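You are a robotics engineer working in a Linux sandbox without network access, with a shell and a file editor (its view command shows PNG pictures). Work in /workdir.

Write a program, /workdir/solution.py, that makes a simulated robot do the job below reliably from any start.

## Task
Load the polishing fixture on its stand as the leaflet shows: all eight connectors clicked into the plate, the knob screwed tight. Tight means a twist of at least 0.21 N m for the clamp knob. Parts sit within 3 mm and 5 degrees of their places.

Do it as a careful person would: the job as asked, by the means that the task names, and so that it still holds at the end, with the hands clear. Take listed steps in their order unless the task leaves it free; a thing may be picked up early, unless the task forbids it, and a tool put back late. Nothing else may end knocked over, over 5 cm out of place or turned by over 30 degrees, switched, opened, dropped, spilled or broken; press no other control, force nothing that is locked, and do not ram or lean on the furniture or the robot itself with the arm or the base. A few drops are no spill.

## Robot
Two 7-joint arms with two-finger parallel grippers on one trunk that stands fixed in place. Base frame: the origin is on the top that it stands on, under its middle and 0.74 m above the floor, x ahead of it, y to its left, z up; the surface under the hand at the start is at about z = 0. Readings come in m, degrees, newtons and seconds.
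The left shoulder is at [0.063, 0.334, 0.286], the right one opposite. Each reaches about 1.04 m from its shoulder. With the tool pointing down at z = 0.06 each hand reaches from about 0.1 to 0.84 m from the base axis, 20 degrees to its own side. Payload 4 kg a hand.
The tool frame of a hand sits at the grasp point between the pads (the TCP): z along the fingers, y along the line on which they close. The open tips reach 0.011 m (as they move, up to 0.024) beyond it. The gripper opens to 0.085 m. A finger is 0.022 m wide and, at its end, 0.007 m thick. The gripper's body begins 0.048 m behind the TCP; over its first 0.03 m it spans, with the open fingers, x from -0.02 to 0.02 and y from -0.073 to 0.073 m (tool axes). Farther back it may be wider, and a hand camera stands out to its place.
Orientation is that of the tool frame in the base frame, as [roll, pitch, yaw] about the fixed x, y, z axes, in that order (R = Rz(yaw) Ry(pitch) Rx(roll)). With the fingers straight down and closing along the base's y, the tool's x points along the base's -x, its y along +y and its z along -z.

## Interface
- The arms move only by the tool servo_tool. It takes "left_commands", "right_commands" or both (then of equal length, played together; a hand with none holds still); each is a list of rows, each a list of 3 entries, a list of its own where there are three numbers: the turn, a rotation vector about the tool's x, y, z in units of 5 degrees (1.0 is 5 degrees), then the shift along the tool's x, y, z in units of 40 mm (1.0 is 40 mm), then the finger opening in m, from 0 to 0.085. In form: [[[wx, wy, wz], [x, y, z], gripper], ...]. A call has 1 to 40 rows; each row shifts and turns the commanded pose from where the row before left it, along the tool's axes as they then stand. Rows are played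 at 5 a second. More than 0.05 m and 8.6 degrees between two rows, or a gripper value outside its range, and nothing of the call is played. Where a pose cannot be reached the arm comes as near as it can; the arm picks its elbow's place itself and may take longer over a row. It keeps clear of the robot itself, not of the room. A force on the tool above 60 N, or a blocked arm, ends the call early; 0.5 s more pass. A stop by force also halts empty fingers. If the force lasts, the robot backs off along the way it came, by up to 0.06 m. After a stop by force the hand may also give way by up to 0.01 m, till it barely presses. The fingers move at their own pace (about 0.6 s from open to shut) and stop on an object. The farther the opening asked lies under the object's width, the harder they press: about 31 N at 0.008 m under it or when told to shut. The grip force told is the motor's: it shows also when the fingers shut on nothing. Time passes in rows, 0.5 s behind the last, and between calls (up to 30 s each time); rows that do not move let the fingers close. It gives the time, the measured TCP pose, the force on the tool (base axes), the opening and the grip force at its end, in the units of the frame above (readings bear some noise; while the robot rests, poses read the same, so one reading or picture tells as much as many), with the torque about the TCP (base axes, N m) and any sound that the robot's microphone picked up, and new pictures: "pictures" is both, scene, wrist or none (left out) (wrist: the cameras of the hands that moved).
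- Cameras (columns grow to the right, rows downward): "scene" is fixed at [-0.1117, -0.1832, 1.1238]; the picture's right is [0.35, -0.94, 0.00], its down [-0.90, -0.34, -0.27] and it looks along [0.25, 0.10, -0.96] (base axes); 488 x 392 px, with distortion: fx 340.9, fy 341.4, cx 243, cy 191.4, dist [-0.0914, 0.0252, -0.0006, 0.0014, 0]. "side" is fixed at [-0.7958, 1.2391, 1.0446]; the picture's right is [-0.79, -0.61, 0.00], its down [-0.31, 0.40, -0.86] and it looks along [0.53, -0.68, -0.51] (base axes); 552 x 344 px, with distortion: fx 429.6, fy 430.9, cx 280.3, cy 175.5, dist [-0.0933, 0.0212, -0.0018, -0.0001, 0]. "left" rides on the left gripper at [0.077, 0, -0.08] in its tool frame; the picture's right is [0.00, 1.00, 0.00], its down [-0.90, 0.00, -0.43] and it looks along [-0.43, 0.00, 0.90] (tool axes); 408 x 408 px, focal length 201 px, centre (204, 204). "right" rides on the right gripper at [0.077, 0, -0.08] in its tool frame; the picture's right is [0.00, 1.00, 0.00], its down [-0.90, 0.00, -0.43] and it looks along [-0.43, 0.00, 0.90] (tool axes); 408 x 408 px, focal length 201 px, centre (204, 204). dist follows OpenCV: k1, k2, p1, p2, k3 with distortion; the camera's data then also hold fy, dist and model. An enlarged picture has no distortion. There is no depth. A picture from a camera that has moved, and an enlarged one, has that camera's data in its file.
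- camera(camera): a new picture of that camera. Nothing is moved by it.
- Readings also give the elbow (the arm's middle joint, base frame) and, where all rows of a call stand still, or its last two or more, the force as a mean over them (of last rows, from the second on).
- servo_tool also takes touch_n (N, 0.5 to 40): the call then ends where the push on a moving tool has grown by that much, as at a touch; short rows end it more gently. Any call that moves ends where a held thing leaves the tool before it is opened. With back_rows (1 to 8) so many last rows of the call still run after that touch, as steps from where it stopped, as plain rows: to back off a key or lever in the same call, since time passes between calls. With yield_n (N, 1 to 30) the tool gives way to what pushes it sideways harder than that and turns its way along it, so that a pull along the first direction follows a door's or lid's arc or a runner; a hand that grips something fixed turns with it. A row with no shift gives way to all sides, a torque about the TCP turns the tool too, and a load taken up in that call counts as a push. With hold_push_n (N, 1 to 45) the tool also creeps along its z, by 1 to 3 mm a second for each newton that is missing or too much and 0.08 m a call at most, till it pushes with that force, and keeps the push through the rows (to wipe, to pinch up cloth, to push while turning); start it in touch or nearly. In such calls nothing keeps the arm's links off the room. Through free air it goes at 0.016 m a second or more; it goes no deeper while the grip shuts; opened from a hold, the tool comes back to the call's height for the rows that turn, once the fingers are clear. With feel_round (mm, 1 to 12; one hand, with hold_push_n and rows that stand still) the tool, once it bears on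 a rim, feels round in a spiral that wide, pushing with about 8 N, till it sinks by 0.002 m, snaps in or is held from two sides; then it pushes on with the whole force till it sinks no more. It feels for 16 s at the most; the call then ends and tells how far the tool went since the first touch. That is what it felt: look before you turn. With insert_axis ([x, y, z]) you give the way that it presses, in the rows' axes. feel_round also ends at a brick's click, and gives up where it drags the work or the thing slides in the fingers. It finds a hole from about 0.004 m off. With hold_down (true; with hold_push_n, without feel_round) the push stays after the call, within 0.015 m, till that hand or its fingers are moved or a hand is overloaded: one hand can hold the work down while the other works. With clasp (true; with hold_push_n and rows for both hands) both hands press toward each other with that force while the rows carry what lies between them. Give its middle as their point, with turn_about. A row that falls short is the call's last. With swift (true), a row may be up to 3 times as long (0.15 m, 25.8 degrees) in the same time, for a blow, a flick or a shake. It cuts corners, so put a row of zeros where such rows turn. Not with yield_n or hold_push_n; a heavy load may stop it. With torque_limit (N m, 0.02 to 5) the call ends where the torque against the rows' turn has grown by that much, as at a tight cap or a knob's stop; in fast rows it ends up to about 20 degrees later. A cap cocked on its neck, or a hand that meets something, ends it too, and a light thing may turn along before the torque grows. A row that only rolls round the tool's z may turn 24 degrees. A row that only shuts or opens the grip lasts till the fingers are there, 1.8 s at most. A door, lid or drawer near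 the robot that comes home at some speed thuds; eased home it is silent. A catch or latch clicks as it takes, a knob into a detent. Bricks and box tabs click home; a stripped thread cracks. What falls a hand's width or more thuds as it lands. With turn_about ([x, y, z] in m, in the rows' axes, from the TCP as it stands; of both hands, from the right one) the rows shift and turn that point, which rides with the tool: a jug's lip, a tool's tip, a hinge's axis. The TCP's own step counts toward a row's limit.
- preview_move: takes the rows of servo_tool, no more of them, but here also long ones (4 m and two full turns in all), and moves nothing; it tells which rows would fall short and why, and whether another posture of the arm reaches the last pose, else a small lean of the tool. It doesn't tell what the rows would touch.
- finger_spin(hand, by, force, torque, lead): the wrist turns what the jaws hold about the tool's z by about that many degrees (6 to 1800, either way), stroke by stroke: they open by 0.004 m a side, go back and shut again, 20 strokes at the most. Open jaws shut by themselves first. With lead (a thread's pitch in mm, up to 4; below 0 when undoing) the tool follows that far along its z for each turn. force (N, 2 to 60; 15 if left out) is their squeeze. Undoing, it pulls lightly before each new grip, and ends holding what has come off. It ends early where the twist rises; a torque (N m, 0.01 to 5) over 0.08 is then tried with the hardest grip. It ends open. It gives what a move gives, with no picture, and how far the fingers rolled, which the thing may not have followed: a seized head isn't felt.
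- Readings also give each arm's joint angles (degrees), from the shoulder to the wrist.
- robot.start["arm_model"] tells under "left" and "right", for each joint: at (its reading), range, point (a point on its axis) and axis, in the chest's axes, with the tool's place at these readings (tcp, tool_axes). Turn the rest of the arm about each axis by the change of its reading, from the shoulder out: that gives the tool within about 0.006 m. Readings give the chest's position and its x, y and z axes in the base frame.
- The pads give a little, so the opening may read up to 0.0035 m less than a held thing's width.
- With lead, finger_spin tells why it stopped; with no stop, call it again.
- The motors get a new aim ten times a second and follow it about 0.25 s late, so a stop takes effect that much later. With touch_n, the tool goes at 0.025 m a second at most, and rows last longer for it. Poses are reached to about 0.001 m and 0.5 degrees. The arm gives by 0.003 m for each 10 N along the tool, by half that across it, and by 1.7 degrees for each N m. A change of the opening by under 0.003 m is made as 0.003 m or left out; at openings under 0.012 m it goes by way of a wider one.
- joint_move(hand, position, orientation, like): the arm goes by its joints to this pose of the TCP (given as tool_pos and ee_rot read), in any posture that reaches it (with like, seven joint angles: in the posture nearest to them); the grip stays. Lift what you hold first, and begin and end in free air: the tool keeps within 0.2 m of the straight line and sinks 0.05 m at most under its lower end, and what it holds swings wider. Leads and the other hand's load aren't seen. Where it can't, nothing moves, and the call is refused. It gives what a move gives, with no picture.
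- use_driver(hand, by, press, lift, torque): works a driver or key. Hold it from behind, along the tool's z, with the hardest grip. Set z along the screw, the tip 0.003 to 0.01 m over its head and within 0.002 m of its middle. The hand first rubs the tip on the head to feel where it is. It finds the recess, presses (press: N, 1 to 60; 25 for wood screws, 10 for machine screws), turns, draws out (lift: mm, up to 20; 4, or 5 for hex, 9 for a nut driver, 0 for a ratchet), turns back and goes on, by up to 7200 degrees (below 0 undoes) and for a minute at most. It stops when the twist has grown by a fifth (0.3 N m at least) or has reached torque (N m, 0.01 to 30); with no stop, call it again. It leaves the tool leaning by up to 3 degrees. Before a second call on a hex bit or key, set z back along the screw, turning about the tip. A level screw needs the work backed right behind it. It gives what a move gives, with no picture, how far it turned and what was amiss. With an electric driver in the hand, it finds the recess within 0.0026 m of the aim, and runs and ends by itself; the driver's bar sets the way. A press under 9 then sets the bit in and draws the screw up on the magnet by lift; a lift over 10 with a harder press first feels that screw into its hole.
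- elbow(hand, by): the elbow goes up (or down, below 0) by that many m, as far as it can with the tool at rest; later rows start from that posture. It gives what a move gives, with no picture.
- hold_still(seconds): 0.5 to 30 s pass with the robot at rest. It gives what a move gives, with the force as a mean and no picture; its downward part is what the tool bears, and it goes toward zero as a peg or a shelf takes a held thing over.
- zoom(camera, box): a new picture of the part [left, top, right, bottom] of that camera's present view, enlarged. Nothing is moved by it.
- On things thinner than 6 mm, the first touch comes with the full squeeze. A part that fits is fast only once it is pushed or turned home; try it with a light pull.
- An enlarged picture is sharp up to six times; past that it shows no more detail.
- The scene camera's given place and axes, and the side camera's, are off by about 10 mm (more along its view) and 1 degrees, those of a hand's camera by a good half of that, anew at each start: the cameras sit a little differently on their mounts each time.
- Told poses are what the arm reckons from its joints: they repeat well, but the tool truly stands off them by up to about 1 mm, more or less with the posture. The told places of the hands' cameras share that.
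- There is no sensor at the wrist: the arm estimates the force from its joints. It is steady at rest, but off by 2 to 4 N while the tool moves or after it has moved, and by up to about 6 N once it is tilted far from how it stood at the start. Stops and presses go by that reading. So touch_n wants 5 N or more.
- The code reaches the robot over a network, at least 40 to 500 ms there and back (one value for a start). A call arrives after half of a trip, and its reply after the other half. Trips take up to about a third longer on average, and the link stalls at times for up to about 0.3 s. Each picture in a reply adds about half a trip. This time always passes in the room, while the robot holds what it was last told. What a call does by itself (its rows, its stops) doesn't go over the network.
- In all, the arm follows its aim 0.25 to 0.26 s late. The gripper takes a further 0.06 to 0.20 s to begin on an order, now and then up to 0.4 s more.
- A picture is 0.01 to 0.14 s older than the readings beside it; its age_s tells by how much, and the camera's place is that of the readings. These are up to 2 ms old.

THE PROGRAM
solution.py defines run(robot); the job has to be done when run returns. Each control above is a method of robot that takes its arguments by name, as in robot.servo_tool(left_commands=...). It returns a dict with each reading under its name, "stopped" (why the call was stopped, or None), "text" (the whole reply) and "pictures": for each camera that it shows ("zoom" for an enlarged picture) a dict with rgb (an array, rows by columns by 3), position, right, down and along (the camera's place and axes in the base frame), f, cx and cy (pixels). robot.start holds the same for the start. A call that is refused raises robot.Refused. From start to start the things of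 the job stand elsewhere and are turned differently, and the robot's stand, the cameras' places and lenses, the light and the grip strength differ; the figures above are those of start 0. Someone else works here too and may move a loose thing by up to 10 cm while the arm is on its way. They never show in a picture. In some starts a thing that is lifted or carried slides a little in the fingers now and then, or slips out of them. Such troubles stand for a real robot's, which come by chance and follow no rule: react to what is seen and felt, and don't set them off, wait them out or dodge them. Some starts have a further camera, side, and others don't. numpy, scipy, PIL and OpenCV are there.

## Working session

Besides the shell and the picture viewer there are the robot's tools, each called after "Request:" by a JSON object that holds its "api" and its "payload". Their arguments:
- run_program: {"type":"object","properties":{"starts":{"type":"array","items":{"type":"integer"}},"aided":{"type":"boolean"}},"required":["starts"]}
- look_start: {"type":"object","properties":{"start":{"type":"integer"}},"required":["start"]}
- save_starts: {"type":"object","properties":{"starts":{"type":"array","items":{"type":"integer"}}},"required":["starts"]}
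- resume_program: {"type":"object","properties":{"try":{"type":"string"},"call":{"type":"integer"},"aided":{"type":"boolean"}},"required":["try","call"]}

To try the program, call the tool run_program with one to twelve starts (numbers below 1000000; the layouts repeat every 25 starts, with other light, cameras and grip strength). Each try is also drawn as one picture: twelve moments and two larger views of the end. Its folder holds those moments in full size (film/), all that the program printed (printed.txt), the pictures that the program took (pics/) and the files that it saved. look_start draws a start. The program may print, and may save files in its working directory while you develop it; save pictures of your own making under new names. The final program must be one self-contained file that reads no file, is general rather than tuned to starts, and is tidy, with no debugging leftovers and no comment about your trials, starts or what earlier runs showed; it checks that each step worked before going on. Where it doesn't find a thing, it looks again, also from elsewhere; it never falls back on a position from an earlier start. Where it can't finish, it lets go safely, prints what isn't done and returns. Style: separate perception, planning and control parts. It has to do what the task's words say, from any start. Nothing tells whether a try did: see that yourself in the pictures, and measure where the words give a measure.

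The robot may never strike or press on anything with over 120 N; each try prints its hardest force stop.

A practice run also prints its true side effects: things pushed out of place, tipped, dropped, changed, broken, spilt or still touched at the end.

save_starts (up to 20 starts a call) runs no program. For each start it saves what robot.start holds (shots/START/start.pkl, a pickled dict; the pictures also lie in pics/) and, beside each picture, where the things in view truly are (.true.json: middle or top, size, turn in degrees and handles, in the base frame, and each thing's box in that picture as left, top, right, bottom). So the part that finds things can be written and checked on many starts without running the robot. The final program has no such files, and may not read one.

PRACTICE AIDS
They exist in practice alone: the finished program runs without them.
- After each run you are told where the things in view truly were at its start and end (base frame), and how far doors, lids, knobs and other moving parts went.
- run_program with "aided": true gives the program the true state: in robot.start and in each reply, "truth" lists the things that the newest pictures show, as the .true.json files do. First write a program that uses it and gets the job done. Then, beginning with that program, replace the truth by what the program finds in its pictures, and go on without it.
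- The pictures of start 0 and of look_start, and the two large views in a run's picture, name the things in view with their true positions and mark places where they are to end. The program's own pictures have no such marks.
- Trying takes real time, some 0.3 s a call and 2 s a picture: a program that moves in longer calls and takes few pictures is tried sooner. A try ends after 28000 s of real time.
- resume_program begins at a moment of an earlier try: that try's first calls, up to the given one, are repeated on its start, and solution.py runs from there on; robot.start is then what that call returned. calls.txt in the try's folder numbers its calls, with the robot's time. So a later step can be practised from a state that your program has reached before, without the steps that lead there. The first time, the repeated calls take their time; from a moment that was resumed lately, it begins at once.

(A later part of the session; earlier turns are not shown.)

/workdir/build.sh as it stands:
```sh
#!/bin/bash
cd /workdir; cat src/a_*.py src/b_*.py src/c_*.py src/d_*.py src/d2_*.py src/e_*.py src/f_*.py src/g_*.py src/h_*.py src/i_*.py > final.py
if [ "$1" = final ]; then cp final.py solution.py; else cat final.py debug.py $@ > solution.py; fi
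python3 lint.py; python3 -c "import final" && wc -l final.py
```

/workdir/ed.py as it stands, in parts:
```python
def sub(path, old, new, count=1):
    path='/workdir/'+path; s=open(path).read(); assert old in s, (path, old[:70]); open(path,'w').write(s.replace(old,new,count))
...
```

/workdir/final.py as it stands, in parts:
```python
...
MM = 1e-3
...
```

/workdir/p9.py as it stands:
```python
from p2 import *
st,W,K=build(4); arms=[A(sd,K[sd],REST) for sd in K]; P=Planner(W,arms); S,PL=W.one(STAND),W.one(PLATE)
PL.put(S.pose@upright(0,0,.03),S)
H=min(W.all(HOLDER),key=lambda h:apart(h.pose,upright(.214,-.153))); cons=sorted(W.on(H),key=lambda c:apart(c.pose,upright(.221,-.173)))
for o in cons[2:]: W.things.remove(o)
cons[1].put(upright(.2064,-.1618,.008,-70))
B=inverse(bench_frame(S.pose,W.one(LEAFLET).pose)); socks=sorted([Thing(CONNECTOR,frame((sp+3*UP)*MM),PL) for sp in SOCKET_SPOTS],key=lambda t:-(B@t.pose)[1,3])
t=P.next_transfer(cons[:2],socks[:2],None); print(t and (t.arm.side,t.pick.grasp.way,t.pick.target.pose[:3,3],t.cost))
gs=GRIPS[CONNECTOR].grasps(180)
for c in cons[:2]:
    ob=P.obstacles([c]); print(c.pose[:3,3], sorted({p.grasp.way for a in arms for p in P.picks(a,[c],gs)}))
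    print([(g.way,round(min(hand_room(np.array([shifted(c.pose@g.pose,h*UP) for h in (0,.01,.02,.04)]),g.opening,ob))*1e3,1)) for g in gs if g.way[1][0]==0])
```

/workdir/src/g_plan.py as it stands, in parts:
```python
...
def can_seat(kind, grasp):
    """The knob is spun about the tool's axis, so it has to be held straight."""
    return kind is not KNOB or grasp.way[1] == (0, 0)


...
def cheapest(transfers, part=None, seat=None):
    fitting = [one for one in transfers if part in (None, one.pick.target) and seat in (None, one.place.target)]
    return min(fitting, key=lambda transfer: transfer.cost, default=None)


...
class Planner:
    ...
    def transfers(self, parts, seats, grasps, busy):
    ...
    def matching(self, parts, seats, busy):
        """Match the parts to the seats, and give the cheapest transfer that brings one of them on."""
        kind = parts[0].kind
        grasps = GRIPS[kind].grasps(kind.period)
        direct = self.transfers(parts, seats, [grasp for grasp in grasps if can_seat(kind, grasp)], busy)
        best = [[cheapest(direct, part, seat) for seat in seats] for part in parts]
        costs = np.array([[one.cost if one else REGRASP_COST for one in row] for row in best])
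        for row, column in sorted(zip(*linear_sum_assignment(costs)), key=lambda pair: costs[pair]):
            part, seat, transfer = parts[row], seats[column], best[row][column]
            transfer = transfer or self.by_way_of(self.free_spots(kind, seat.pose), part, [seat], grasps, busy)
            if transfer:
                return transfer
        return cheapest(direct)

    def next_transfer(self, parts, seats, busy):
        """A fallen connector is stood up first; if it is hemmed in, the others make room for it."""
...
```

```bash
cd /workdir; sed -n 300,570p src/i_job.py
```

```text
    def check_grip(self, arm):
        if self.held and arm.gap < 2 * MM:
            part = self.let_go(arm)
            self.world.lose(part)
            arm.rise_to(CLEAR_HEIGHT)
            raise Setback(f"the {part.kind.name} slipped out")

    def check_hold(self, arm, seat, leeway):
        """A connector is easily mixed up with others behind it, so its slide is confirmed from higher up."""
        self.check_grip(arm)
        part, held_at, start = self.held, self.held.place, arm.aim
        slid = self.lookout.check_hold(arm, part, seat, leeway)
        if slid and part.kind is CONNECTOR:
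            part.place = held_at
            arm.move(shifted(start, 0.04 * UP))
            slid = self.lookout.check_hold(arm, part, seat, leeway)
            arm.move(start)
        if slid:
            self.height_in_doubt = True
            raise Setback(f"the {part.kind.name} has slid in the fingers")

    def place(self, arm, stance):
        part, seat = self.held, stance.target
        self.check_grip(arm)
        self.pilot.travel(arm, stance.joints)
        self.check_hold(arm, seat, ANY_SLIDE)
        if seat.carrier is None:
            seat.put(turned_like(seat.pose, part.pose, 0))
        entry = ENTRIES[part.kind] if seat.carrier else 0.0
        above = tool_over(part, seat, rise_over(seat.pose))
        self.descend(arm, stance, [above, tool_over(part, seat, entry + 14 * MM), tool_over(part, seat, 0)])
        try:
            self.check_hold(arm, seat, STEADY)
            if part.kind is CONNECTOR and seat.carrier and self.height_in_doubt:
                self.gauge(arm, seat)
            goal = tool_over(part, seat, 0)
            arm.move(tool_over(part, seat, entry + 7 * MM), step=0.005)
            if seat.carrier is None:
                self.sink(arm, shifted(goal, -10 * MM * UP), TOUCH)
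            elif part.kind is CONNECTOR:
                self.click_in(arm, seat, goal)
            elif part.kind is KNOB:
                self.screw_on(arm, goal)
            else:
                self.lower(arm, goal)
            self.let_go(arm).put(seat.pose, seat.carrier)
        except Failure:
            self.let_go(arm)
            raise
        finally:
            arm.rise_to(above[2, 3])
        if self.lookout.is_there(arm.camera, part) is False:
            self.lookout.miss(part)

    def sink(self, arm, goal, force, step=4 * MM):
        """Go straight down until the force is felt or the goal is passed; gives the height left."""
        arm.sink(arm.aim[2, 3] - goal[2, 3] + 5 * MM, force, step)
        self.check_grip(arm)
        return arm.pose[2, 3] - goal[2, 3]

    def gauge(self, arm, seat):
        """Touch the connector on the rim of its socket, to learn how low it hangs in the fingers."""
        part, hover, rim = self.held, arm.aim, seat.pose[2, 3] + ENTRIES[CONNECTOR]
        arm.move(shifted(tool_over(part, seat, 22 * MM), 4 * MM * hover[:3, 1]), step=0.005)
        self.sink(arm, tool_over(part, seat, 5 * MM), TOUCH - 2)
        if not arm.stopped:
            raise Setback("the connector doesn't touch its socket")
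        part.put(at_height(arm.camera.pose[:3, 3], part.pose, rim), arm)
        arm.rise_to(tool_over(part, seat, 22 * MM)[2, 3])
        self.lookout.check_hold(arm, part, seat, AT_KNOWN_HEIGHT)
        self.height_in_doubt = False

    def lower(self, arm, goal):
        """A part that stalls on its way down is tried turned a little to either side, and then felt in."""
        part, left = self.held, self.sink(arm, goal, TOUCH)
        for twist in WIGGLES:
            if left > SEATED and part.kind.period:
                turned = goal @ part.place @ upright(0, 0, 0, twist) @ inverse(part.place)
                arm.rise_to(arm.pose[2, 3] + 3 * MM)
                arm.move(shifted(turned, (left + 3 * MM) * UP))
                left = self.sink(arm, goal, TOUCH)
        if left > SEATED:
            arm.feel_in(TOUCH)
            if self.sink(arm, goal, TOUCH + 3) > SEATED:
                raise Setback(f"the {part.kind.name} doesn't go down")

    def find_socket(self, arm, goal):
        """Feeling round carries the tool on past the socket and cocks the connector, so it comes halfway back."""
        on_rim = arm.pose[2, 3]
        arm.feel_in(TOUCH)
        if "snap" in arm.heard:
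            return
        if on_rim - arm.pose[2, 3] < 3 * MM:
            self.height_in_doubt = True
            raise Setback("the connector doesn't find its socket")
        arm.move(shifted(arm.aim, (goal - arm.aim)[:3, 3] * (0.5, 0.5, 0)))

    def click_in(self, arm, seat, goal):
        """Only the click tells that a connector is home. The push leans inwards, so that the plate doesn't tip."""
        arm.heard = ""
        if self.sink(arm, goal, TOUCH - 1, 2.5 * MM) > ON_RIM and "snap" not in arm.heard:
            self.find_socket(arm, goal)
        if "snap" in arm.heard:
            return arm.rise_to(arm.pose[2, 3])
        inward, touching = unit((seat.carrier.pose - seat.pose)[:3, 3] * (1, 1, 0)), arm.aim
        for lean in PUSH_LEANS:
            self.push_home(arm, lean * inward - UP)
            if "snap" in arm.heard:
                return
            arm.set_fingers(self.grasp.opening)
            arm.move(touching)
            arm.set_fingers(0.0)
            self.check_grip(arm)
        raise Failure("a connector doesn't click")

    def push_home(self, arm, way):
        """Push harder and harder until the click is heard, or the fingers stray or slide; then ease off."""
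        touching, start = arm.aim, arm.pose
        for force in PUSH_FORCES:
            arm.press(touching, force * way)
            astray = apart(arm.pose, start) > 2.2 * MM or start[2, 3] - arm.pose[2, 3] > 7 * MM
            if "snap" in arm.heard or arm.stopped or astray:
                break
        arm.move(shifted(touching, (arm.pose[2, 3] - start[2, 3]) * UP), step=0.004)

    def screw_on(self, arm, goal):
        """The knob is tight once the twist rises to the torque at the thread's end; if it jams early, it is undone."""
        if self.sink(arm, goal, 6) > (KNOB_TURNS * KNOB_LEAD + 2) * MM:
            arm.feel_in(TOUCH)
        turned = 0
        for _ in range(8):
            turned += arm.spin(1800, force=15, torque=KNOB_TORQUE, lead=KNOB_LEAD)
            if "rose to the torque" in (arm.stopped or ""):
                if turned > 360 * KNOB_TURNS / 2:
                    return
                arm.spin(-turned - 180, force=30, lead=-KNOB_LEAD)
                turned = 0
        raise Failure("the clamp knob doesn't come tight")

    def put_down(self, arm):
        """Set the held part down on the nearest free spot, whichever way up it is."""
        arm.rise_to(CLEAR_HEIGHT)
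        for spot in self.pilot.planner.free_spots(self.held.kind, self.held.pose)[:1]:
            arm.move(shifted(arm.aim, (spot.pose - self.held.pose)[:3, 3] * (1, 1, 0)), touch_n=TOUCH)
        arm.sink(arm.aim[2, 3], TOUCH, 4 * MM)
        self.let_go(arm)
        arm.rise_to(CLEAR_HEIGHT)


STEP_NAMES = ("the plate on its stand", "the far four connectors", "the near four connectors", "the boot guide",
              "the large ring weight", "the small ring weight", "the clamp knob")


@dataclass
class Step:
    """A step of the leaflet: its parts, and the seats that they go into."""
    parts: list
    seats: list

    def open_ends(self):
        """The parts and the seats that are still to be joined."""
        pairs = [(part, seat) for part in self.parts for seat in self.seats
                 if part.carrier is seat.carrier and apart(part.pose, seat.pose) < 10 * MM]
        joined = [one for pair in pairs for one in pair]
        return [part for part in self.parts if part not in joined], [seat for seat in self.seats if seat not in joined]


def leaflet_steps(world):
    """The steps that STEP_NAMES lists. A seated plate has the axes of the stand."""
    stand, plate, guide = world.one(STAND), world.one(PLATE), world.one(GUIDE)
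    bench = inverse(bench_frame(stand.pose, world.one(LEAFLET).pose))
    far, near = sorted(world.all(HOLDER), key=lambda holder: -(bench @ holder.pose)[1, 3])

    def sockets(side):
        spots = [spot for spot in (SOCKET_SPOTS + 3 * UP) * MM if side * apply(bench @ stand.pose, spot)[1] > 0]
        return [Thing(CONNECTOR, frame(spot), plate) for spot in spots]

    def stacking(kind, carrier):
        return Step([world.one(kind)], [Thing(kind, frame((STACK[kind] - STACK.get(carrier.kind, 0)) * UP), carrier)])

    return [stacking(PLATE, stand), Step(world.on(far), sockets(1)), Step(world.on(near), sockets(-1)),
            stacking(GUIDE, plate), *[stacking(kind, guide) for kind in (LARGE_RING, SMALL_RING, KNOB)]]


MOST_TRIES = 30


class Job:
    def __init__(self, robot):
        self.world, self.arms = World(), [Arm(robot, side) for side in ("left", "right")]
        self.planner = Planner(self.world, self.arms)
        self.pilot = Pilot(self.planner)
        self.lookout = Lookout(robot, self.world, self.pilot)
        self.handler = Handler(self.world, self.pilot, self.lookout)
        self.steps_done = 0

    def bring_held(self, seats):
        """Bring the held part into one of the seats, or else to a free spot."""
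        arm, part = self.pilot.busy, self.handler.held
        self.handler.check_grip(arm)
        stance = self.planner.onward(arm, part, self.handler.grasp, seats)
        if not stance:
            self.pilot.forget()
            raise Setback(f"there is no place for the {part.kind.name}")
        self.handler.place(arm, stance)

    def bring_one(self, parts, seats):
        """Bring one of the parts into one of the seats, or to a free spot on its way there."""
        transfer = self.planner.next_transfer(parts, seats, self.pilot.busy)
        if not transfer:
            self.pilot.forget()
            raise Setback(f"no grasp brings the {parts[0].kind.name} on")
        try:
            if not transfer.pick.grasp.width:
                return self.handler.drag(transfer.arm, transfer.pick, transfer.place.target)
            self.handler.pick(transfer.arm, transfer.pick)
        except Setback:
            transfer.arm.shunned.append(transfer.pick.joints)
            raise
        self.handler.place(transfer.arm, transfer.place)

    def work_through(self, step):
        tries = 0
        while (ends := step.open_ends())[1]:
            try:
                self.bring_held(ends[1]) if self.handler.held else self.bring_one(*ends)
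            except Setback as setback:
                print(f"Setback: {setback}.")
            self.lookout.seek()
            tries += 1
            if len(step.open_ends()[1]) < len(ends[1]):
                tries = 0
                self.pilot.forget()
            elif tries > MOST_TRIES:
                raise Failure("too many setbacks in a row")

    def work(self):
        self.lookout.survey()
        for step in leaflet_steps(self.world):
            self.work_through(step)
            self.steps_done += 1

    def stand_down(self):
        """Set down what is still held, and take the hands out of the way."""
        self.pilot.forget()
        for tries_left in reversed(range(5)):
            try:
                if self.handler.held:
                    self.bring_held([]) if tries_left > 1 else self.handler.put_down(self.pilot.busy)
                for arm in self.arms:
                    self.pilot.rest(arm)
                return
            except Setback as setback:
                print(f"While standing down, {setback}.")


def run(robot):
    job = Job(robot)
    try:
        job.work()
    except Exception as failure:
        print(f"Stopped ({type(failure).__name__}): {failure}.")
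    job.stand_down()
    left = STEP_NAMES[job.steps_done:]
    print(f"Not done: {', '.join(left)}." if left else "The fixture is loaded and the knob is tight.")
```

```bash
cd /workdir; cp -r src old/src_040b; cat > t.py <<'EOF'
from ed import *
sub('src/g_plan.py', '''        direct = self.transfers(parts, seats, [grasp for grasp in grasps if can_seat(kind, grasp)], busy)
''', '''        seating = [grasp for grasp in grasps if can_seat(kind, grasp)]
        direct = self.transfers(parts, seats, seating, busy)
''')
sub('src/g_plan.py', '''        return cheapest(direct)

''', '''        return cheapest(direct or self.transfers(parts, seats, [replace(one, slack=2 * MM) for one in seating], busy))

''')
EOF
cat ed.py; python3 t.py; ./build.sh | tail -3; timeout 500 python3 p9.py
```

```text
def sub(path, old, new, count=1):
    path='/workdir/'+path; s=open(path).read(); assert old in s, (path, old[:70]); open(path,'w').write(s.replace(old,new,count))
def between(path, start, end, new):
    path='/workdir/'+path; s=open(path).read(); i=s.index(start); j=s.index(end,i) if end else len(s); open(path,'w').write(s[:i]+new+s[j:])
long lines []
DUPLICATES []
2357 final.py
('left', (0, (0, -6)), array([ 0.22, -0.17,  0.01]), np.float64(55.77912733532481))
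[ 0.22 -0.17  0.01] []
[((0, (0, 0)), np.float64(-1.5)), ((0, (0, -6)), np.float64(-0.1)), ((0, (0, 6)), np.float64(-5.8)), ((90, (0, 0)), np.float64(-5.8)), ((90, (0, -6)), np.float64(-0.7)), ((90, (0, 6)), np.float64(-5.8)), ((0, (0, 0)), np.float64(-1.5)), ((0, (0, -6)), np.float64(-5.8)), ((0, (0, 6)), np.float64(-0.1)), ((90, (0, 0)), np.float64(-5.8)), ((90, (0, -6)), np.float64(-5.8)), ((90, (0, 6)), np.float64(-0.7))]
[ 0.21 -0.16  0.01] []
[((0, (0, 0)), np.float64(-1.5)), ((0, (0, -6)), np.float64(-5.8)), ((0, (0, 6)), np.float64(-0.1)), ((90, (0, 0)), np.float64(-5.8)), ((90, (0, -6)), np.float64(-5.8)), ((90, (0, 6)), np.float64(-0.7)), ((0, (0, 0)), np.float64(-1.5)), ((0, (0, -6)), np.float64(-0.1)), ((0, (0, 6)), np.float64(-5.8)), ((90, (0, 0)), np.float64(-5.8)), ((90, (0, -6)), np.float64(-0.7)), ((90, (0, 6)), np.float64(-5.8))]
```

```bash
cd /workdir; cp solution.py old/solution_041.py; cp -r src old/src_041; df -h /workdir | tail -1
```

```text
/dev/vda        252G  4.2G   77G   6% /
```

Request:
{"api": "run_program", "payload": {"starts": [93,100,101,103,104,106,108,109,110,111,112,113]}}

```text
start 93: the program ran to its end; ended at 782 s after 345 calls; force stops 0; side effects: none; picture: runs/041_start93/film.png
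truly, at the start (base frame, m): polishing plate middle [0.119, 0.104, 0.047], turned 86.0 degrees; boot guide middle [0.356, 0.302, 0.015], turned -56.0 degrees; large ring weight middle [0.288, -0.469, 0.007], turned 99.0 degrees; small ring weight middle [0.434, -0.338, 0.007], turned -29.0 degrees; cured connector middle [0.178, -0.263, 0.036], turned -89.0 degrees; cured connector middle [0.179, -0.305, 0.036], turned -89.0 degrees; cured connector middle [0.179, -0.347, 0.036], turned -89.0 degrees; cured connector middle [0.18, -0.389, 0.036], turned -89.0 degrees; cured connector middle [0.271, -0.229, 0.036], turned -98.0 degrees; cured connector middle [0.266, -0.27, 0.036], turned -98.0 degrees; cured connector middle [0.26, -0.312, 0.036], turned -98.0 degrees; cured connector middle [0.255, -0.354, 0.036], turned -98.0 degrees; clamp knob middle [0.371, 0.132, 0.009], turned 177.0 degrees; leaflet middle [0.517, -0.065, 0.133], turned -89.0 degrees; leaflet middle [0.876, -0.18, 0.133], turned 90.0 degrees; far connector holder middle [0.263, -0.291, 0.009], turned -98.0 degrees
truly, at the end (base frame, m): polishing plate middle [0.255, -0.1, 0.077], turned 92.0 degrees; boot guide middle [0.255, -0.1, 0.073], turned -133.0 degrees; large ring weight middle [0.255, -0.099, 0.094], turned 175.0 degrees; small ring weight middle [0.255, -0.1, 0.108], turned 2.0 degrees; cured connector middle [0.238, -0.145, 0.061], turned -88.0 degrees; cured connector middle [0.21, -0.083, 0.061], turned 92.0 degrees; cured connector middle [0.211, -0.12, 0.061], turned -88.0 degrees; cured connector middle [0.235, -0.056, 0.061], turned -88.0 degrees; cured connector middle [0.275, -0.144, 0.061], turned -89.0 degrees; cured connector middle [0.272, -0.055, 0.061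], turned -89.0 degrees; cured connector middle [0.299, -0.081, 0.061], turned -88.0 degrees; cured connector middle [0.3, -0.118, 0.061], turned -88.0 degrees; clamp knob middle [0.255, -0.1, 0.124], turned 139.0 degrees
Setback: the right arm didn't arrive: stopped (right hand): the held thing left the tool; the commanded pose is now the measured one.
Setback: the polishing plate slipped out.
Setback: the fingers didn't close on the boot guide.
Setback: something was moved.
The fixture is loaded and the knob is tight.
end {'calls': 345, 't': 781.8, 'pics': 109}

start 100: the program ran to its end; ended at 771 s after 342 calls; force stops 0; side effects: none; picture: runs/041_start100/film.png
truly, at the start (base frame, m): polishing plate middle [0.221, 0.239, 0.047], turned 32.0 degrees; boot guide middle [0.197, 0.452, 0.015], turned -12.0 degrees; large ring weight middle [0.296, -0.411, 0.007], turned -36.0 degrees; small ring weight middle [0.011, -0.189, 0.007], turned -132.0 degrees; cured connector middle [0.213, -0.131, 0.036], turned -86.0 degrees; cured connector middle [0.216, -0.173, 0.036], turned -86.0 degrees; cured connector middle [0.219, -0.215, 0.036], turned -86.0 degrees; cured connector middle [0.221, -0.257, 0.036], turned -86.0 degrees; cured connector middle [0.341, -0.121, 0.036], turned -112.0 degrees; cured connector middle [0.326, -0.16, 0.036], turned -112.0 degrees; cured connector middle [0.31, -0.199, 0.036], turned -112.0 degrees; cured connector middle [0.295, -0.238, 0.036], turned -112.0 degrees; clamp knob middle [0.121, -0.059, 0.009], turned -91.0 degrees; leaflet middle [0.509, -0.003, 0.133], turned -93.0 degrees; far connector holder middle [0.318, -0.179, 0.009], turned -112.0 degrees; near connector holder middle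 [0.217, -0.194, 0.009], turned -86.0 degrees
truly, at the end (base frame, m): polishing plate middle [0.255, 0.0, 0.077], turned 92.0 degrees; boot guide middle [0.255, 0.0, 0.073], turned -133.0 degrees; large ring weight middle [0.255, 0.0, 0.094], turned -19.0 degrees; small ring weight middle [0.255, -0.001, 0.108], turned -99.0 degrees; cured connector middle [0.238, -0.045, 0.061], turned -88.0 degrees; cured connector middle [0.21, 0.017, 0.061], turned 92.0 degrees; cured connector middle [0.235, 0.044, 0.061], turned -88.0 degrees; cured connector middle [0.211, -0.02, 0.061], turned -88.0 degrees; cured connector middle [0.299, 0.02, 0.061], turned -88.0 degrees; cured connector middle [0.272, 0.045, 0.061], turned -89.0 degrees; cured connector middle [0.275, -0.044, 0.061], turned -88.0 degrees; cured connector middle [0.3, -0.017, 0.061], turned -88.0 degrees; clamp knob middle [0.255, 0.0, 0.124], turned -68.0 degrees
The fixture is loaded and the knob is tight.
end {'calls': 342, 't': 770.6, 'pics': 111}

start 101: the program ran to its end; ended at 768 s after 332 calls; force stops 0; side effects: none; picture: runs/041_start101/film.png
truly, at the start (base frame, m): polishing plate middle [0.119, 0.171, 0.047], turned 111.0 degrees; boot guide middle [0.324, 0.43, 0.015], turned 37.0 degrees; large ring weight middle [0.483, -0.337, 0.007], turned -121.0 degrees; small ring weight middle [0.315, -0.25, 0.007], turned 28.0 degrees; cured connector middle [0.081, -0.048, 0.036], turned -80.0 degrees; cured connector middle [0.088, -0.089, 0.036], turned -80.0 degrees; cured connector middle [0.096, -0.13, 0.036], turned -80.0 degrees; cured connector middle [0.103, -0.172, 0.036], turned -80.0 degrees; cured connector middle [0.24, -0.183,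 0.036], turned -110.0 degrees; cured connector middle [0.225, -0.222, 0.036], turned -110.0 degrees; cured connector middle [0.21, -0.262, 0.036], turned -110.0 degrees; cured connector middle [0.196, -0.301, 0.036], turned -110.0 degrees; clamp knob middle [0.349, 0.291, 0.009], turned -122.0 degrees; leaflet middle [0.475, 0.031, 0.133], turned -92.0 degrees; far connector holder middle [0.218, -0.242, 0.009], turned -110.0 degrees
truly, at the end (base frame, m): polishing plate middle [0.255, 0.0, 0.077], turned 91.0 degrees; boot guide middle [0.256, 0.0, 0.073], turned -89.0 degrees; large ring weight middle [0.256, 0.0, 0.094], turned -94.0 degrees; small ring weight middle [0.256, 0.0, 0.108], turned 44.0 degrees; cured connector middle [0.238, -0.045, 0.061], turned -89.0 degrees; cured connector middle [0.236, 0.044, 0.061], turned -89.0 degrees; cured connector middle [0.211, -0.019, 0.061], turned -89.0 degrees; cured connector middle [0.211, 0.018, 0.061], turned -89.0 degrees; cured connector middle [0.3, -0.018, 0.061], turned -89.0 degrees; cured connector middle [0.299, 0.019, 0.061], turned -89.0 degrees; cured connector middle [0.273, 0.045, 0.061], turned -89.0 degrees; cured connector middle [0.274, -0.044, 0.061], turned -89.0 degrees; clamp knob middle [0.255, 0.0, 0.124], turned -122.0 degrees
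Setback: the large ring weight isn't seen in its place.
The fixture is loaded and the knob is tight.
end {'calls': 332, 't': 767.4, 'pics': 105}

start 103: the program ran to its end; ended at 592 s after 314 calls; force stops 0; side effects: none; picture: runs/041_start103/film.png
truly, at the start (base frame, m): polishing plate middle [0.213, 0.188, 0.047], turned 156.0 degrees; boot guide middle [0.264, 0.451, 0.015], turned 110.0 degrees; large ring weight middle [0.281, -0.431, 0.007], turned 53.0 degrees; small ring weight middle [0.486, -0.26, 0.007], turned -78.0 degrees; cured connector middle [0.161, -0.05, 0.036], turned -86.0 degrees; cured connector middle [0.164, -0.092, 0.036], turned -86.0 degrees; cured connector middle [0.167, -0.134, 0.036], turned -86.0 degrees; cured connector middle [0.17, -0.176, 0.036], turned -86.0 degrees; cured connector middle [0.323, -0.126, 0.036], turned -88.0 degrees; cured connector middle [0.325, -0.168, 0.036], turned -88.0 degrees; cured connector middle [0.326, -0.21, 0.036], turned -88.0 degrees; cured connector middle [0.328, -0.252, 0.036], turned -88.0 degrees; clamp knob middle [0.339, 0.158, 0.009], turned -15.0 degrees; leaflet middle [0.492, 0.058, 0.133], turned -88.0 degrees; far connector holder middle [0.326, -0.189, 0.009], turned -88.0 degrees; near connector holder middle [0.166, -0.113, 0.009], turned -86.0 degrees
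truly, at the end (base frame, m): polishing plate middle [0.255, 0.0, 0.077], turned 91.0 degrees; boot guide middle [0.255, 0.0, 0.073], turned 1.0 degrees; large ring weight middle [0.255, -0.001, 0.094], turned 69.0 degrees; small ring weight middle [0.255, 0.0, 0.108], turned -47.0 degrees; cured connector middle [0.236, 0.044, 0.061], turned -88.0 degrees; cured connector middle [0.21, 0.017, 0.061], turned -89.0 degrees; cured connector middle [0.272, 0.045, 0.061], turned -89.0 degrees; clamp knob middle [0.255, 0.0, 0.124], turned -40.0 degrees
The fixture is loaded and the knob is tight.
end {'calls': 314, 't': 591.8, 'pics': 96}

start 104: the program ran to its end; ended at 742 s after 389 calls; force stops 0; side effects: none; picture: runs/041_start104/film.png
truly, at the start (base frame, m): polishing plate middle [0.022, 0.171, 0.047], turned -97.0 degrees; boot guide middle [0.282, 0.462, 0.015], turned 66.0 degrees; large ring weight middle [0.193, -0.336, 0.007], turned 32.0 degrees; small ring weight middle [0.312, -0.123, 0.007], turned 96.0 degrees; cured connector middle [0.068, -0.065, 0.036], turned -82.0 degrees; cured connector middle [0.073, -0.106, 0.036], turned -82.0 degrees; cured connector middle [0.079, -0.148, 0.036], turned -82.0 degrees; cured connector middle [0.084, -0.189, 0.036], turned -82.0 degrees; cured connector middle [0.192, -0.094, 0.036], turned -70.0 degrees; cured connector middle [0.206, -0.134, 0.036], turned -70.0 degrees; cured connector middle [0.221, -0.173, 0.036], turned -70.0 degrees; cured connector middle [0.235, -0.212, 0.036], turned -70.0 degrees; clamp knob middle [0.218, 0.197, 0.009], turned 152.0 degrees; leaflet middle [0.481, -0.004, 0.133], turned -84.0 degrees; far connector holder middle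 [0.214, -0.153, 0.009], turned -70.0 degrees; leaflet middle [0.826, -0.03, 0.133], turned 90.0 degrees
truly, at the end (base frame, m): polishing plate middle [0.205, 0.05, 0.077], turned -89.0 degrees; boot guide middle [0.205, 0.051, 0.073], turned -44.0 degrees; large ring weight middle [0.206, 0.05, 0.094], turned 2.0 degrees; small ring weight middle [0.205, 0.05, 0.108], turned 98.0 degrees; cured connector middle [0.187, 0.006, 0.061], turned -89.0 degrees; cured connector middle [0.186, 0.094, 0.061], turned -89.0 degrees; cured connector middle [0.161, 0.031, 0.061], turned -90.0 degrees; cured connector middle [0.16, 0.068, 0.061], turned 91.0 degrees; cured connector middle [0.224, 0.006, 0.061], turned -89.0 degrees; cured connector middle [0.223, 0.095, 0.061], turned -89.0 degrees; cured connector middle [0.249, 0.069, 0.061], turned -89.0 degrees; cured connector middle [0.25, 0.033, 0.061], turned -89.0 degrees; clamp knob middle [0.205, 0.05, 0.124], turned 115.0 degrees
Setback: the connector isn't seen in its place.
Setback: the connector isn't seen in its place.
Setback: the connector isn't seen in its place.
Setback: the connector isn't seen in its place.
Setback: the connector isn't seen in its place.
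Setback: the connector isn't seen in its place.
The fixture is loaded and the knob is tight.
end {'calls': 389, 't': 741.9, 'pics': 140}

start 106: the program ran to its end; ended at 378 s after 193 calls; force stops 0; side effects: none; picture: runs/041_start106/film.png
truly, at the start (base frame, m): polishing plate middle [0.13, 0.156, 0.047], turned 132.0 degrees; boot guide middle [0.246, 0.357, 0.015], turned -15.0 degrees; large ring weight middle [0.208, -0.377, 0.007], turned -161.0 degrees; small ring weight middle [0.363, -0.374, 0.007], turned -147.0 degrees; cured connector middle [0.161, -0.044, 0.036], turned -88.0 degrees; cured connector middle [0.163, -0.086, 0.036], turned -88.0 degrees; cured connector middle [0.164, -0.128, 0.036], turned -88.0 degrees; cured connector middle [0.165, -0.17, 0.036], turned -88.0 degrees; cured connector middle [0.232, -0.13, 0.036], turned -84.0 degrees; cured connector middle [0.237, -0.172, 0.036], turned -84.0 degrees; cured connector middle [0.241, -0.214, 0.036], turned -84.0 degrees; cured connector middle [0.246, -0.255, 0.036], turned -84.0 degrees; clamp knob middle [0.361, 0.319, 0.009], turned 71.0 degrees; leaflet middle [0.501, -0.012, 0.133], turned -79.0 degrees; far connector holder middle [0.239, -0.193, 0.009], turned -84.0 degrees
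truly, at the end (base frame, m): polishing plate middle [0.255, 0.0, 0.077], turned 89.0 degrees; boot guide middle [0.246, 0.357, 0.015], turned -15.0 degrees; large ring weight middle [0.208, -0.377, 0.007], turned -161.0 degrees; small ring weight middle [0.363, -0.374, 0.007], turned -147.0 degrees; cured connector middle [0.161, -0.044, 0.036], turned -88.0 degrees; cured connector middle [0.162, -0.086, 0.036], turned -88.0 degrees; cured connector middle [0.163, -0.128, 0.036], turned -88.0 degrees; cured connector middle [0.165, -0.17, 0.036], turned -88.0 degrees; cured connector middle [0.272, -0.045, 0.061], turned -91.0 degrees; cured connector middle [0.217, -0.101, 0.004], turned -75.0 degrees; cured connector middle [0.299, -0.02, 0.061], turned -91.0 degrees; cured connector middle [0.3, 0.017, 0.061], turned -91.0 degrees; clamp knob middle [0.361, 0.319, 0.009], turned 71.0 degrees
Setback: the right arm didn't arrive: stopped (right hand): the held thing left the tool; the commanded pose is now the measured one.
Setback: the connector slipped out.
Setback: the fingers didn't close on the connector.
Setback: the fingers met something beside the connector.
Setback: the fingers didn't close on the connector.
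Setback: no grasp brings the connector on.
Setback: no grasp brings the connector on.
Setback: no grasp brings the connector on.
Setback: no grasp brings the connector on.
Setback: no grasp brings the connector on.
Setback: no grasp brings the connector on.
Setback: no grasp brings the connector on.
Setback: no grasp brings the connector on.
Setback: no grasp brings the connector on.
Setback: no grasp brings the connector on.
Setback: no grasp brings the connector on.
Setback: no grasp brings the connector on.
Setback: no grasp brings the connector on.
Setback: no grasp brings the connector on.
Setback: no grasp brings the connector on.
Setback: no grasp brings the connector on.
Setback: no grasp brings the connector on.
Setback: no grasp brings the connector on.
Setback: no grasp brings the connector on.
Setback: no grasp brings the connector on.
Setback: no grasp brings the connector on.
Setback: no grasp brings the connector on.
Setback: no grasp brings the connector on.
Setback: no grasp brings the connector on.
Setback: no grasp brings the connector on.
Setback: no grasp brings the connector on.
Setback: no grasp brings the connector on.
Setback: no grasp brings the connector on.
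Setback: no grasp brings the connector on.
Setback: no grasp brings the connector on.
Setback: no grasp brings the connector on.
Stopped (Failure): too many setbacks in a row.
Not done: the far four connectors, the near four connectors, the boot guide, the large ring weight, the small ring weight, the clamp knob.
end {'calls': 193, 't': 377.4, 'pics': 78}

start 108: the program ran to its end; ended at 616 s after 320 calls; force stops 0; side effects: none; picture: runs/041_start108/film.png
truly, at the start (base frame, m): polishing plate middle [0.226, 0.262, 0.047], turned 19.0 degrees; boot guide middle [0.221, 0.451, 0.015], turned -124.0 degrees; large ring weight middle [0.18, -0.367, 0.007], turned -35.0 degrees; small ring weight middle [0.202, -0.273, 0.007], turned -104.0 degrees; cured connector middle [0.05, -0.091, 0.036], turned -64.0 degrees; cured connector middle [0.069, -0.129, 0.036], turned -64.0 degrees; cured connector middle [0.087, -0.167, 0.036], turned -64.0 degrees; cured connector middle [0.105, -0.204, 0.036], turned -64.0 degrees; cured connector middle [0.281, -0.078, 0.036], turned -76.0 degrees; cured connector middle [0.291, -0.119, 0.036], turned -76.0 degrees; cured connector middle [0.301, -0.16, 0.036], turned -76.0 degrees; cured connector middle [0.311, -0.2, 0.036], turned -76.0 degrees; clamp knob middle [0.343, 0.092, 0.009], turned 58.0 degrees; leaflet middle [0.494, 0.073, 0.133], turned -91.0 degrees; far connector holder middle [0.296, -0.139, 0.009], turned -76.0 degrees
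truly, at the end (base frame, m): polishing plate middle [0.205, 0.05, 0.077], turned 91.0 degrees; boot guide middle [0.206, 0.05, 0.073], turned 92.0 degrees; large ring weight middle [0.206, 0.05, 0.094], turned -78.0 degrees; small ring weight middle [0.205, 0.05, 0.108], turned -28.0 degrees; cured connector middle [0.188, 0.005, 0.061], turned -89.0 degrees; cured connector middle [0.186, 0.094, 0.061], turned -89.0 degrees; cured connector middle [0.161, 0.03, 0.061], turned -89.0 degrees; cured connector middle [0.16, 0.067, 0.061], turned 91.0 degrees; cured connector middle [0.25, 0.033, 0.061], turned -88.0 degrees; cured connector middle [0.224, 0.006, 0.061], turned -88.0 degrees; cured connector middle [0.222, 0.095, 0.061], turned -89.0 degrees; cured connector middle [0.249, 0.069, 0.061], turned -89.0 degrees; clamp knob middle [0.205, 0.05, 0.124], turned 1.0 degrees
The fixture is loaded and the knob is tight.
end {'calls': 320, 't': 615.8, 'pics': 101}

start 109: the program ran to its end; ended at 642 s after 341 calls; force stops 0; side effects: none; picture: runs/041_start109/film.png
truly, at the start (base frame, m): polishing plate middle [0.134, 0.16, 0.047], turned 169.0 degrees; boot guide middle [0.2, 0.346, 0.015], turned -107.0 degrees; large ring weight middle [0.293, -0.432, 0.007], turned 73.0 degrees; small ring weight middle [0.39, -0.367, 0.007], turned 52.0 degrees; cured connector middle [0.213, -0.15, 0.036], turned -117.0 degrees; cured connector middle [0.194, -0.188, 0.036], turned -117.0 degrees; cured connector middle [0.176, -0.225, 0.036], turned -117.0 degrees; cured connector middle [0.157, -0.263, 0.036], turned -117.0 degrees; cured connector middle [0.33, -0.122, 0.036], turned -81.0 degrees; cured connector middle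 [0.337, -0.164, 0.036], turned -81.0 degrees; cured connector middle [0.343, -0.205, 0.036], turned -81.0 degrees; cured connector middle [0.35, -0.246, 0.036], turned -81.0 degrees; clamp knob middle [0.474, 0.192, 0.009], turned -5.0 degrees; leaflet middle [0.491, -0.064, 0.133], turned -89.0 degrees; far connector holder middle [0.34, -0.184, 0.009], turned -81.0 degrees; near connector holder middle [0.185, -0.207, 0.009], turned -117.0 degrees
truly, at the end (base frame, m): polishing plate middle [0.255, 0.0, 0.077], turned 90.0 degrees; boot guide middle [0.255, 0.001, 0.073], turned -180.0 degrees; large ring weight middle [0.255, 0.001, 0.094], turned 133.0 degrees; small ring weight middle [0.255, 0.001, 0.108], turned 97.0 degrees; cured connector middle [0.211, -0.018, 0.061], turned -90.0 degrees; cured connector middle [0.237, 0.045, 0.061], turned -91.0 degrees; cured connector middle [0.237, -0.044, 0.061], turned -89.0 degrees; cured connector middle [0.211, 0.019, 0.061], turned 90.0 degrees; cured connector middle [0.273, 0.045, 0.061], turned -89.0 degrees; cured connector middle [0.299, 0.019, 0.061], turned -90.0 degrees; cured connector middle [0.274, -0.044, 0.061], turned -90.0 degrees; cured connector middle [0.3, -0.018, 0.061], turned 90.0 degrees; clamp knob middle [0.255, 0.0, 0.124], turned -132.0 degrees
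The fixture is loaded and the knob is tight.
end {'calls': 341, 't': 641.8, 'pics': 106}

start 110: the program ran to its end; ended at 828 s after 345 calls; force stops 0; side effects: none; picture: runs/041_start110/film.png
truly, at the start (base frame, m): polishing plate middle [0.253, 0.1, 0.047], turned 54.0 degrees; boot guide middle [0.464, 0.261, 0.015], turned -41.0 degrees; large ring weight middle [0.221, -0.52, 0.007], turned -100.0 degrees; small ring weight middle [0.31, -0.533, 0.007], turned -156.0 degrees; cured connector middle [0.157, -0.245, 0.036], turned -87.0 degrees; cured connector middle [0.159, -0.287, 0.036], turned -87.0 degrees; cured connector middle [0.162, -0.329, 0.036], turned -87.0 degrees; cured connector middle [0.164, -0.371, 0.036], turned -87.0 degrees; cured connector middle [0.357, -0.252, 0.036], turned -95.0 degrees; cured connector middle [0.353, -0.294, 0.036], turned -95.0 degrees; cured connector middle [0.349, -0.335, 0.036], turned -95.0 degrees; cured connector middle [0.345, -0.377, 0.036], turned -95.0 degrees; clamp knob middle [0.362, -0.074, 0.009], turned 102.0 degrees; leaflet middle [0.505, -0.159, 0.133], turned -87.0 degrees; far connector holder middle [0.351, -0.314, 0.009], turned -95.0 degrees; near connector holder middle [0.16, -0.308, 0.009], turned -87.0 degrees
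truly, at the end (base frame, m): polishing plate middle [0.255, -0.1, 0.077], turned 91.0 degrees; boot guide middle [0.255, -0.101, 0.073], turned -89.0 degrees; large ring weight middle [0.255, -0.1, 0.095], turned -54.0 degrees; small ring weight middle [0.256, -0.1, 0.108], turned -81.0 degrees; cured connector middle [0.238, -0.145, 0.061], turned -89.0 degrees; cured connector middle [0.211, -0.12, 0.061], turned 91.0 degrees; cured connector middle [0.21, -0.083, 0.061], turned 91.0 degrees; cured connector middle [0.236, -0.056, 0.061], turned 91.0 degrees; cured connector middle [0.274, -0.144, 0.061], turned -89.0 degrees; cured connector middle [0.3, -0.118, 0.061], turned -89.0 degrees; cured connector middle [0.273, -0.056, 0.061], turned -89.0 degrees; cured connector middle [0.299, -0.081, 0.061], turned -89.0 degrees; clamp knob middle [0.255, -0.1, 0.124], turned 130.0 degrees
The fixture is loaded and the knob is tight.
end {'calls': 345, 't': 828.3, 'pics': 96}

start 111: the program ran to its end; ended at 760 s after 336 calls; force stops 0; side effects: none; picture: runs/041_start111/film.png
truly, at the start (base frame, m): polishing plate middle [0.183, 0.195, 0.047], turned 92.0 degrees; boot guide middle [0.231, 0.401, 0.015], turned 153.0 degrees; large ring weight middle [0.302, -0.396, 0.007], turned -81.0 degrees; small ring weight middle [0.047, -0.129, 0.007], turned -53.0 degrees; cured connector middle [0.212, -0.124, 0.036], turned -85.0 degrees; cured connector middle [0.215, -0.166, 0.036], turned -85.0 degrees; cured connector middle [0.218, -0.208, 0.036], turned -85.0 degrees; cured connector middle [0.222, -0.25, 0.036], turned -85.0 degrees; cured connector middle [0.312, -0.121, 0.036], turned -69.0 degrees; cured connector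 middle [0.327, -0.16, 0.036], turned -69.0 degrees; cured connector middle [0.343, -0.2, 0.036], turned -69.0 degrees; cured connector middle [0.358, -0.239, 0.036], turned -69.0 degrees; clamp knob middle [0.366, 0.227, 0.009], turned -37.0 degrees; leaflet middle [0.523, -0.08, 0.133], turned -89.0 degrees; far connector holder middle [0.335, -0.18, 0.009], turned -69.0 degrees; near connector holder middle [0.217, -0.187, 0.009], turned -85.0 degrees
truly, at the end (base frame, m): polishing plate middle [0.255, 0.0, 0.077], turned 92.0 degrees; boot guide middle [0.255, 0.001, 0.073], turned 46.0 degrees; large ring weight middle [0.255, 0.0, 0.094], turned -135.0 degrees; small ring weight middle [0.256, 0.0, 0.108], turned -7.0 degrees; cured connector middle [0.235, 0.044, 0.061], turned -89.0 degrees; cured connector middle [0.211, -0.019, 0.061], turned 92.0 degrees; cured connector middle [0.21, 0.017, 0.061], turned -88.0 degrees; cured connector middle [0.275, -0.044, 0.061], turned -88.0 degrees; cured connector middle [0.272, 0.045, 0.061], turned -89.0 degrees; cured connector middle [0.299, 0.02, 0.061], turned -88.0 degrees; cured connector middle [0.3, -0.017, 0.061], turned 91.0 degrees; clamp knob middle [0.255, 0.0, 0.124], turned -139.0 degrees
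Setback: the polishing plate has slid in the fingers.
Setback: the fingers didn't close on the small ring weight.
Setback: something was moved.
The fixture is loaded and the knob is tight.
end {'calls': 336, 't': 760.0, 'pics': 110}

start 112: the program ran to its end; ended at 655 s after 315 calls; force stops 0; side effects: none; picture: runs/041_start112/film.png
truly, at the start (base frame, m): polishing plate middle [0.157, 0.157, 0.047], turned 98.0 degrees; boot guide middle [0.289, 0.404, 0.015], turned -150.0 degrees; large ring weight middle [0.146, -0.43, 0.007], turned -143.0 degrees; small ring weight middle [0.089, -0.182, 0.007], turned -167.0 degrees; cured connector middle [0.223, -0.156, 0.036], turned -88.0 degrees; cured connector middle [0.225, -0.198, 0.036], turned -88.0 degrees; cured connector middle [0.226, -0.24, 0.036], turned -88.0 degrees; cured connector middle [0.227, -0.282, 0.036], turned -88.0 degrees; cured connector middle [0.356, -0.171, 0.036], turned -99.0 degrees; cured connector middle [0.349, -0.212, 0.036], turned -99.0 degrees; cured connector middle [0.342, -0.254, 0.036], turned -99.0 degrees; cured connector middle [0.336, -0.295, 0.036], turned -99.0 degrees; clamp knob middle [0.375, 0.077, 0.009], turned 122.0 degrees; leaflet middle [0.524, -0.051, 0.133], turned -91.0 degrees; far connector holder middle [0.346, -0.233, 0.009], turned -99.0 degrees; near connector holder middle [0.225, -0.219, 0.009], turned -88.0 degrees
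truly, at the end (base frame, m): polishing plate middle [0.255, 0.0, 0.077], turned 92.0 degrees; boot guide middle [0.255, 0.0, 0.073], turned -179.0 degrees; large ring weight middle [0.255, 0.0, 0.094], turned -157.0 degrees; small ring weight middle [0.255, 0.0, 0.108], turned -137.0 degrees; cured connector middle [0.235, 0.044, 0.061], turned -89.0 degrees; cured connector middle [0.21, 0.017, 0.061], turned 92.0 degrees; cured connector middle [0.211, -0.019, 0.061], turned -89.0 degrees; cured connector middle [0.238, -0.045, 0.061], turned -88.0 degrees; cured connector middle [0.272, 0.045, 0.061], turned -88.0 degrees; cured connector middle [0.299, 0.02, 0.061], turned -88.0 degrees; cured connector middle [0.275, -0.044, 0.061], turned -88.0 degrees; cured connector middle [0.3, -0.017, 0.061], turned -89.0 degrees; clamp knob middle [0.255, 0.0, 0.124], turned 87.0 degrees
The fixture is loaded and the knob is tight.
end {'calls': 315, 't': 654.9, 'pics': 99}

start 113: the program ran to its end; ended at 789 s after 339 calls; force stops 0; side effects: none; picture: runs/041_start113/film.png
truly, at the start (base frame, m): polishing plate middle [0.25, 0.318, 0.047], turned -74.0 degrees; boot guide middle [0.218, 0.553, 0.015], turned 153.0 degrees; large ring weight middle [-0.012, -0.237, 0.007], turned -80.0 degrees; small ring weight middle [0.256, -0.223, 0.007], turned 103.0 degrees; cured connector middle [0.107, 0.011, 0.036], turned -73.0 degrees; cured connector middle [0.12, -0.029, 0.036], turned -73.0 degrees; cured connector middle [0.132, -0.069, 0.036], turned -73.0 degrees; cured connector middle [0.247, -0.041, 0.036], turned -57.0 degrees; cured connector middle [0.27, -0.076, 0.036], turned -57.0 degrees; cured connector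 middle [0.293, -0.111, 0.036], turned -57.0 degrees; cured connector middle [0.316, -0.146, 0.036], turned -57.0 degrees; clamp knob middle [0.073, 0.127, 0.009], turned 36.0 degrees; leaflet middle [0.462, 0.047, 0.133], turned -91.0 degrees; far connector holder middle [0.281, -0.093, 0.009], turned -57.0 degrees
truly, at the end (base frame, m): polishing plate middle [0.204, 0.1, 0.077], turned -90.0 degrees; boot guide middle [0.205, 0.1, 0.073], turned 90.0 degrees; large ring weight middle [0.205, 0.1, 0.095], turned -5.0 degrees; small ring weight middle [0.205, 0.1, 0.108], turned 89.0 degrees; cured connector middle [0.16, 0.081, 0.061], turned -90.0 degrees; cured connector middle [0.16, 0.118, 0.061], turned -90.0 degrees; cured connector middle [0.186, 0.144, 0.061], turned -90.0 degrees; cured connector middle [0.186, 0.055, 0.061], turned -90.0 degrees; cured connector middle [0.223, 0.144, 0.061], turned -90.0 degrees; cured connector middle [0.223, 0.055, 0.061], turned -89.0 degrees; cured connector middle [0.249, 0.081, 0.061], turned -90.0 degrees; cured connector middle [0.249, 0.118, 0.061], turned 90.0 degrees; clamp knob middle [0.204, 0.1, 0.124], turned -30.0 degrees
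The fixture is loaded and the knob is tight.
end {'calls': 339, 't': 788.6, 'pics': 117}
```

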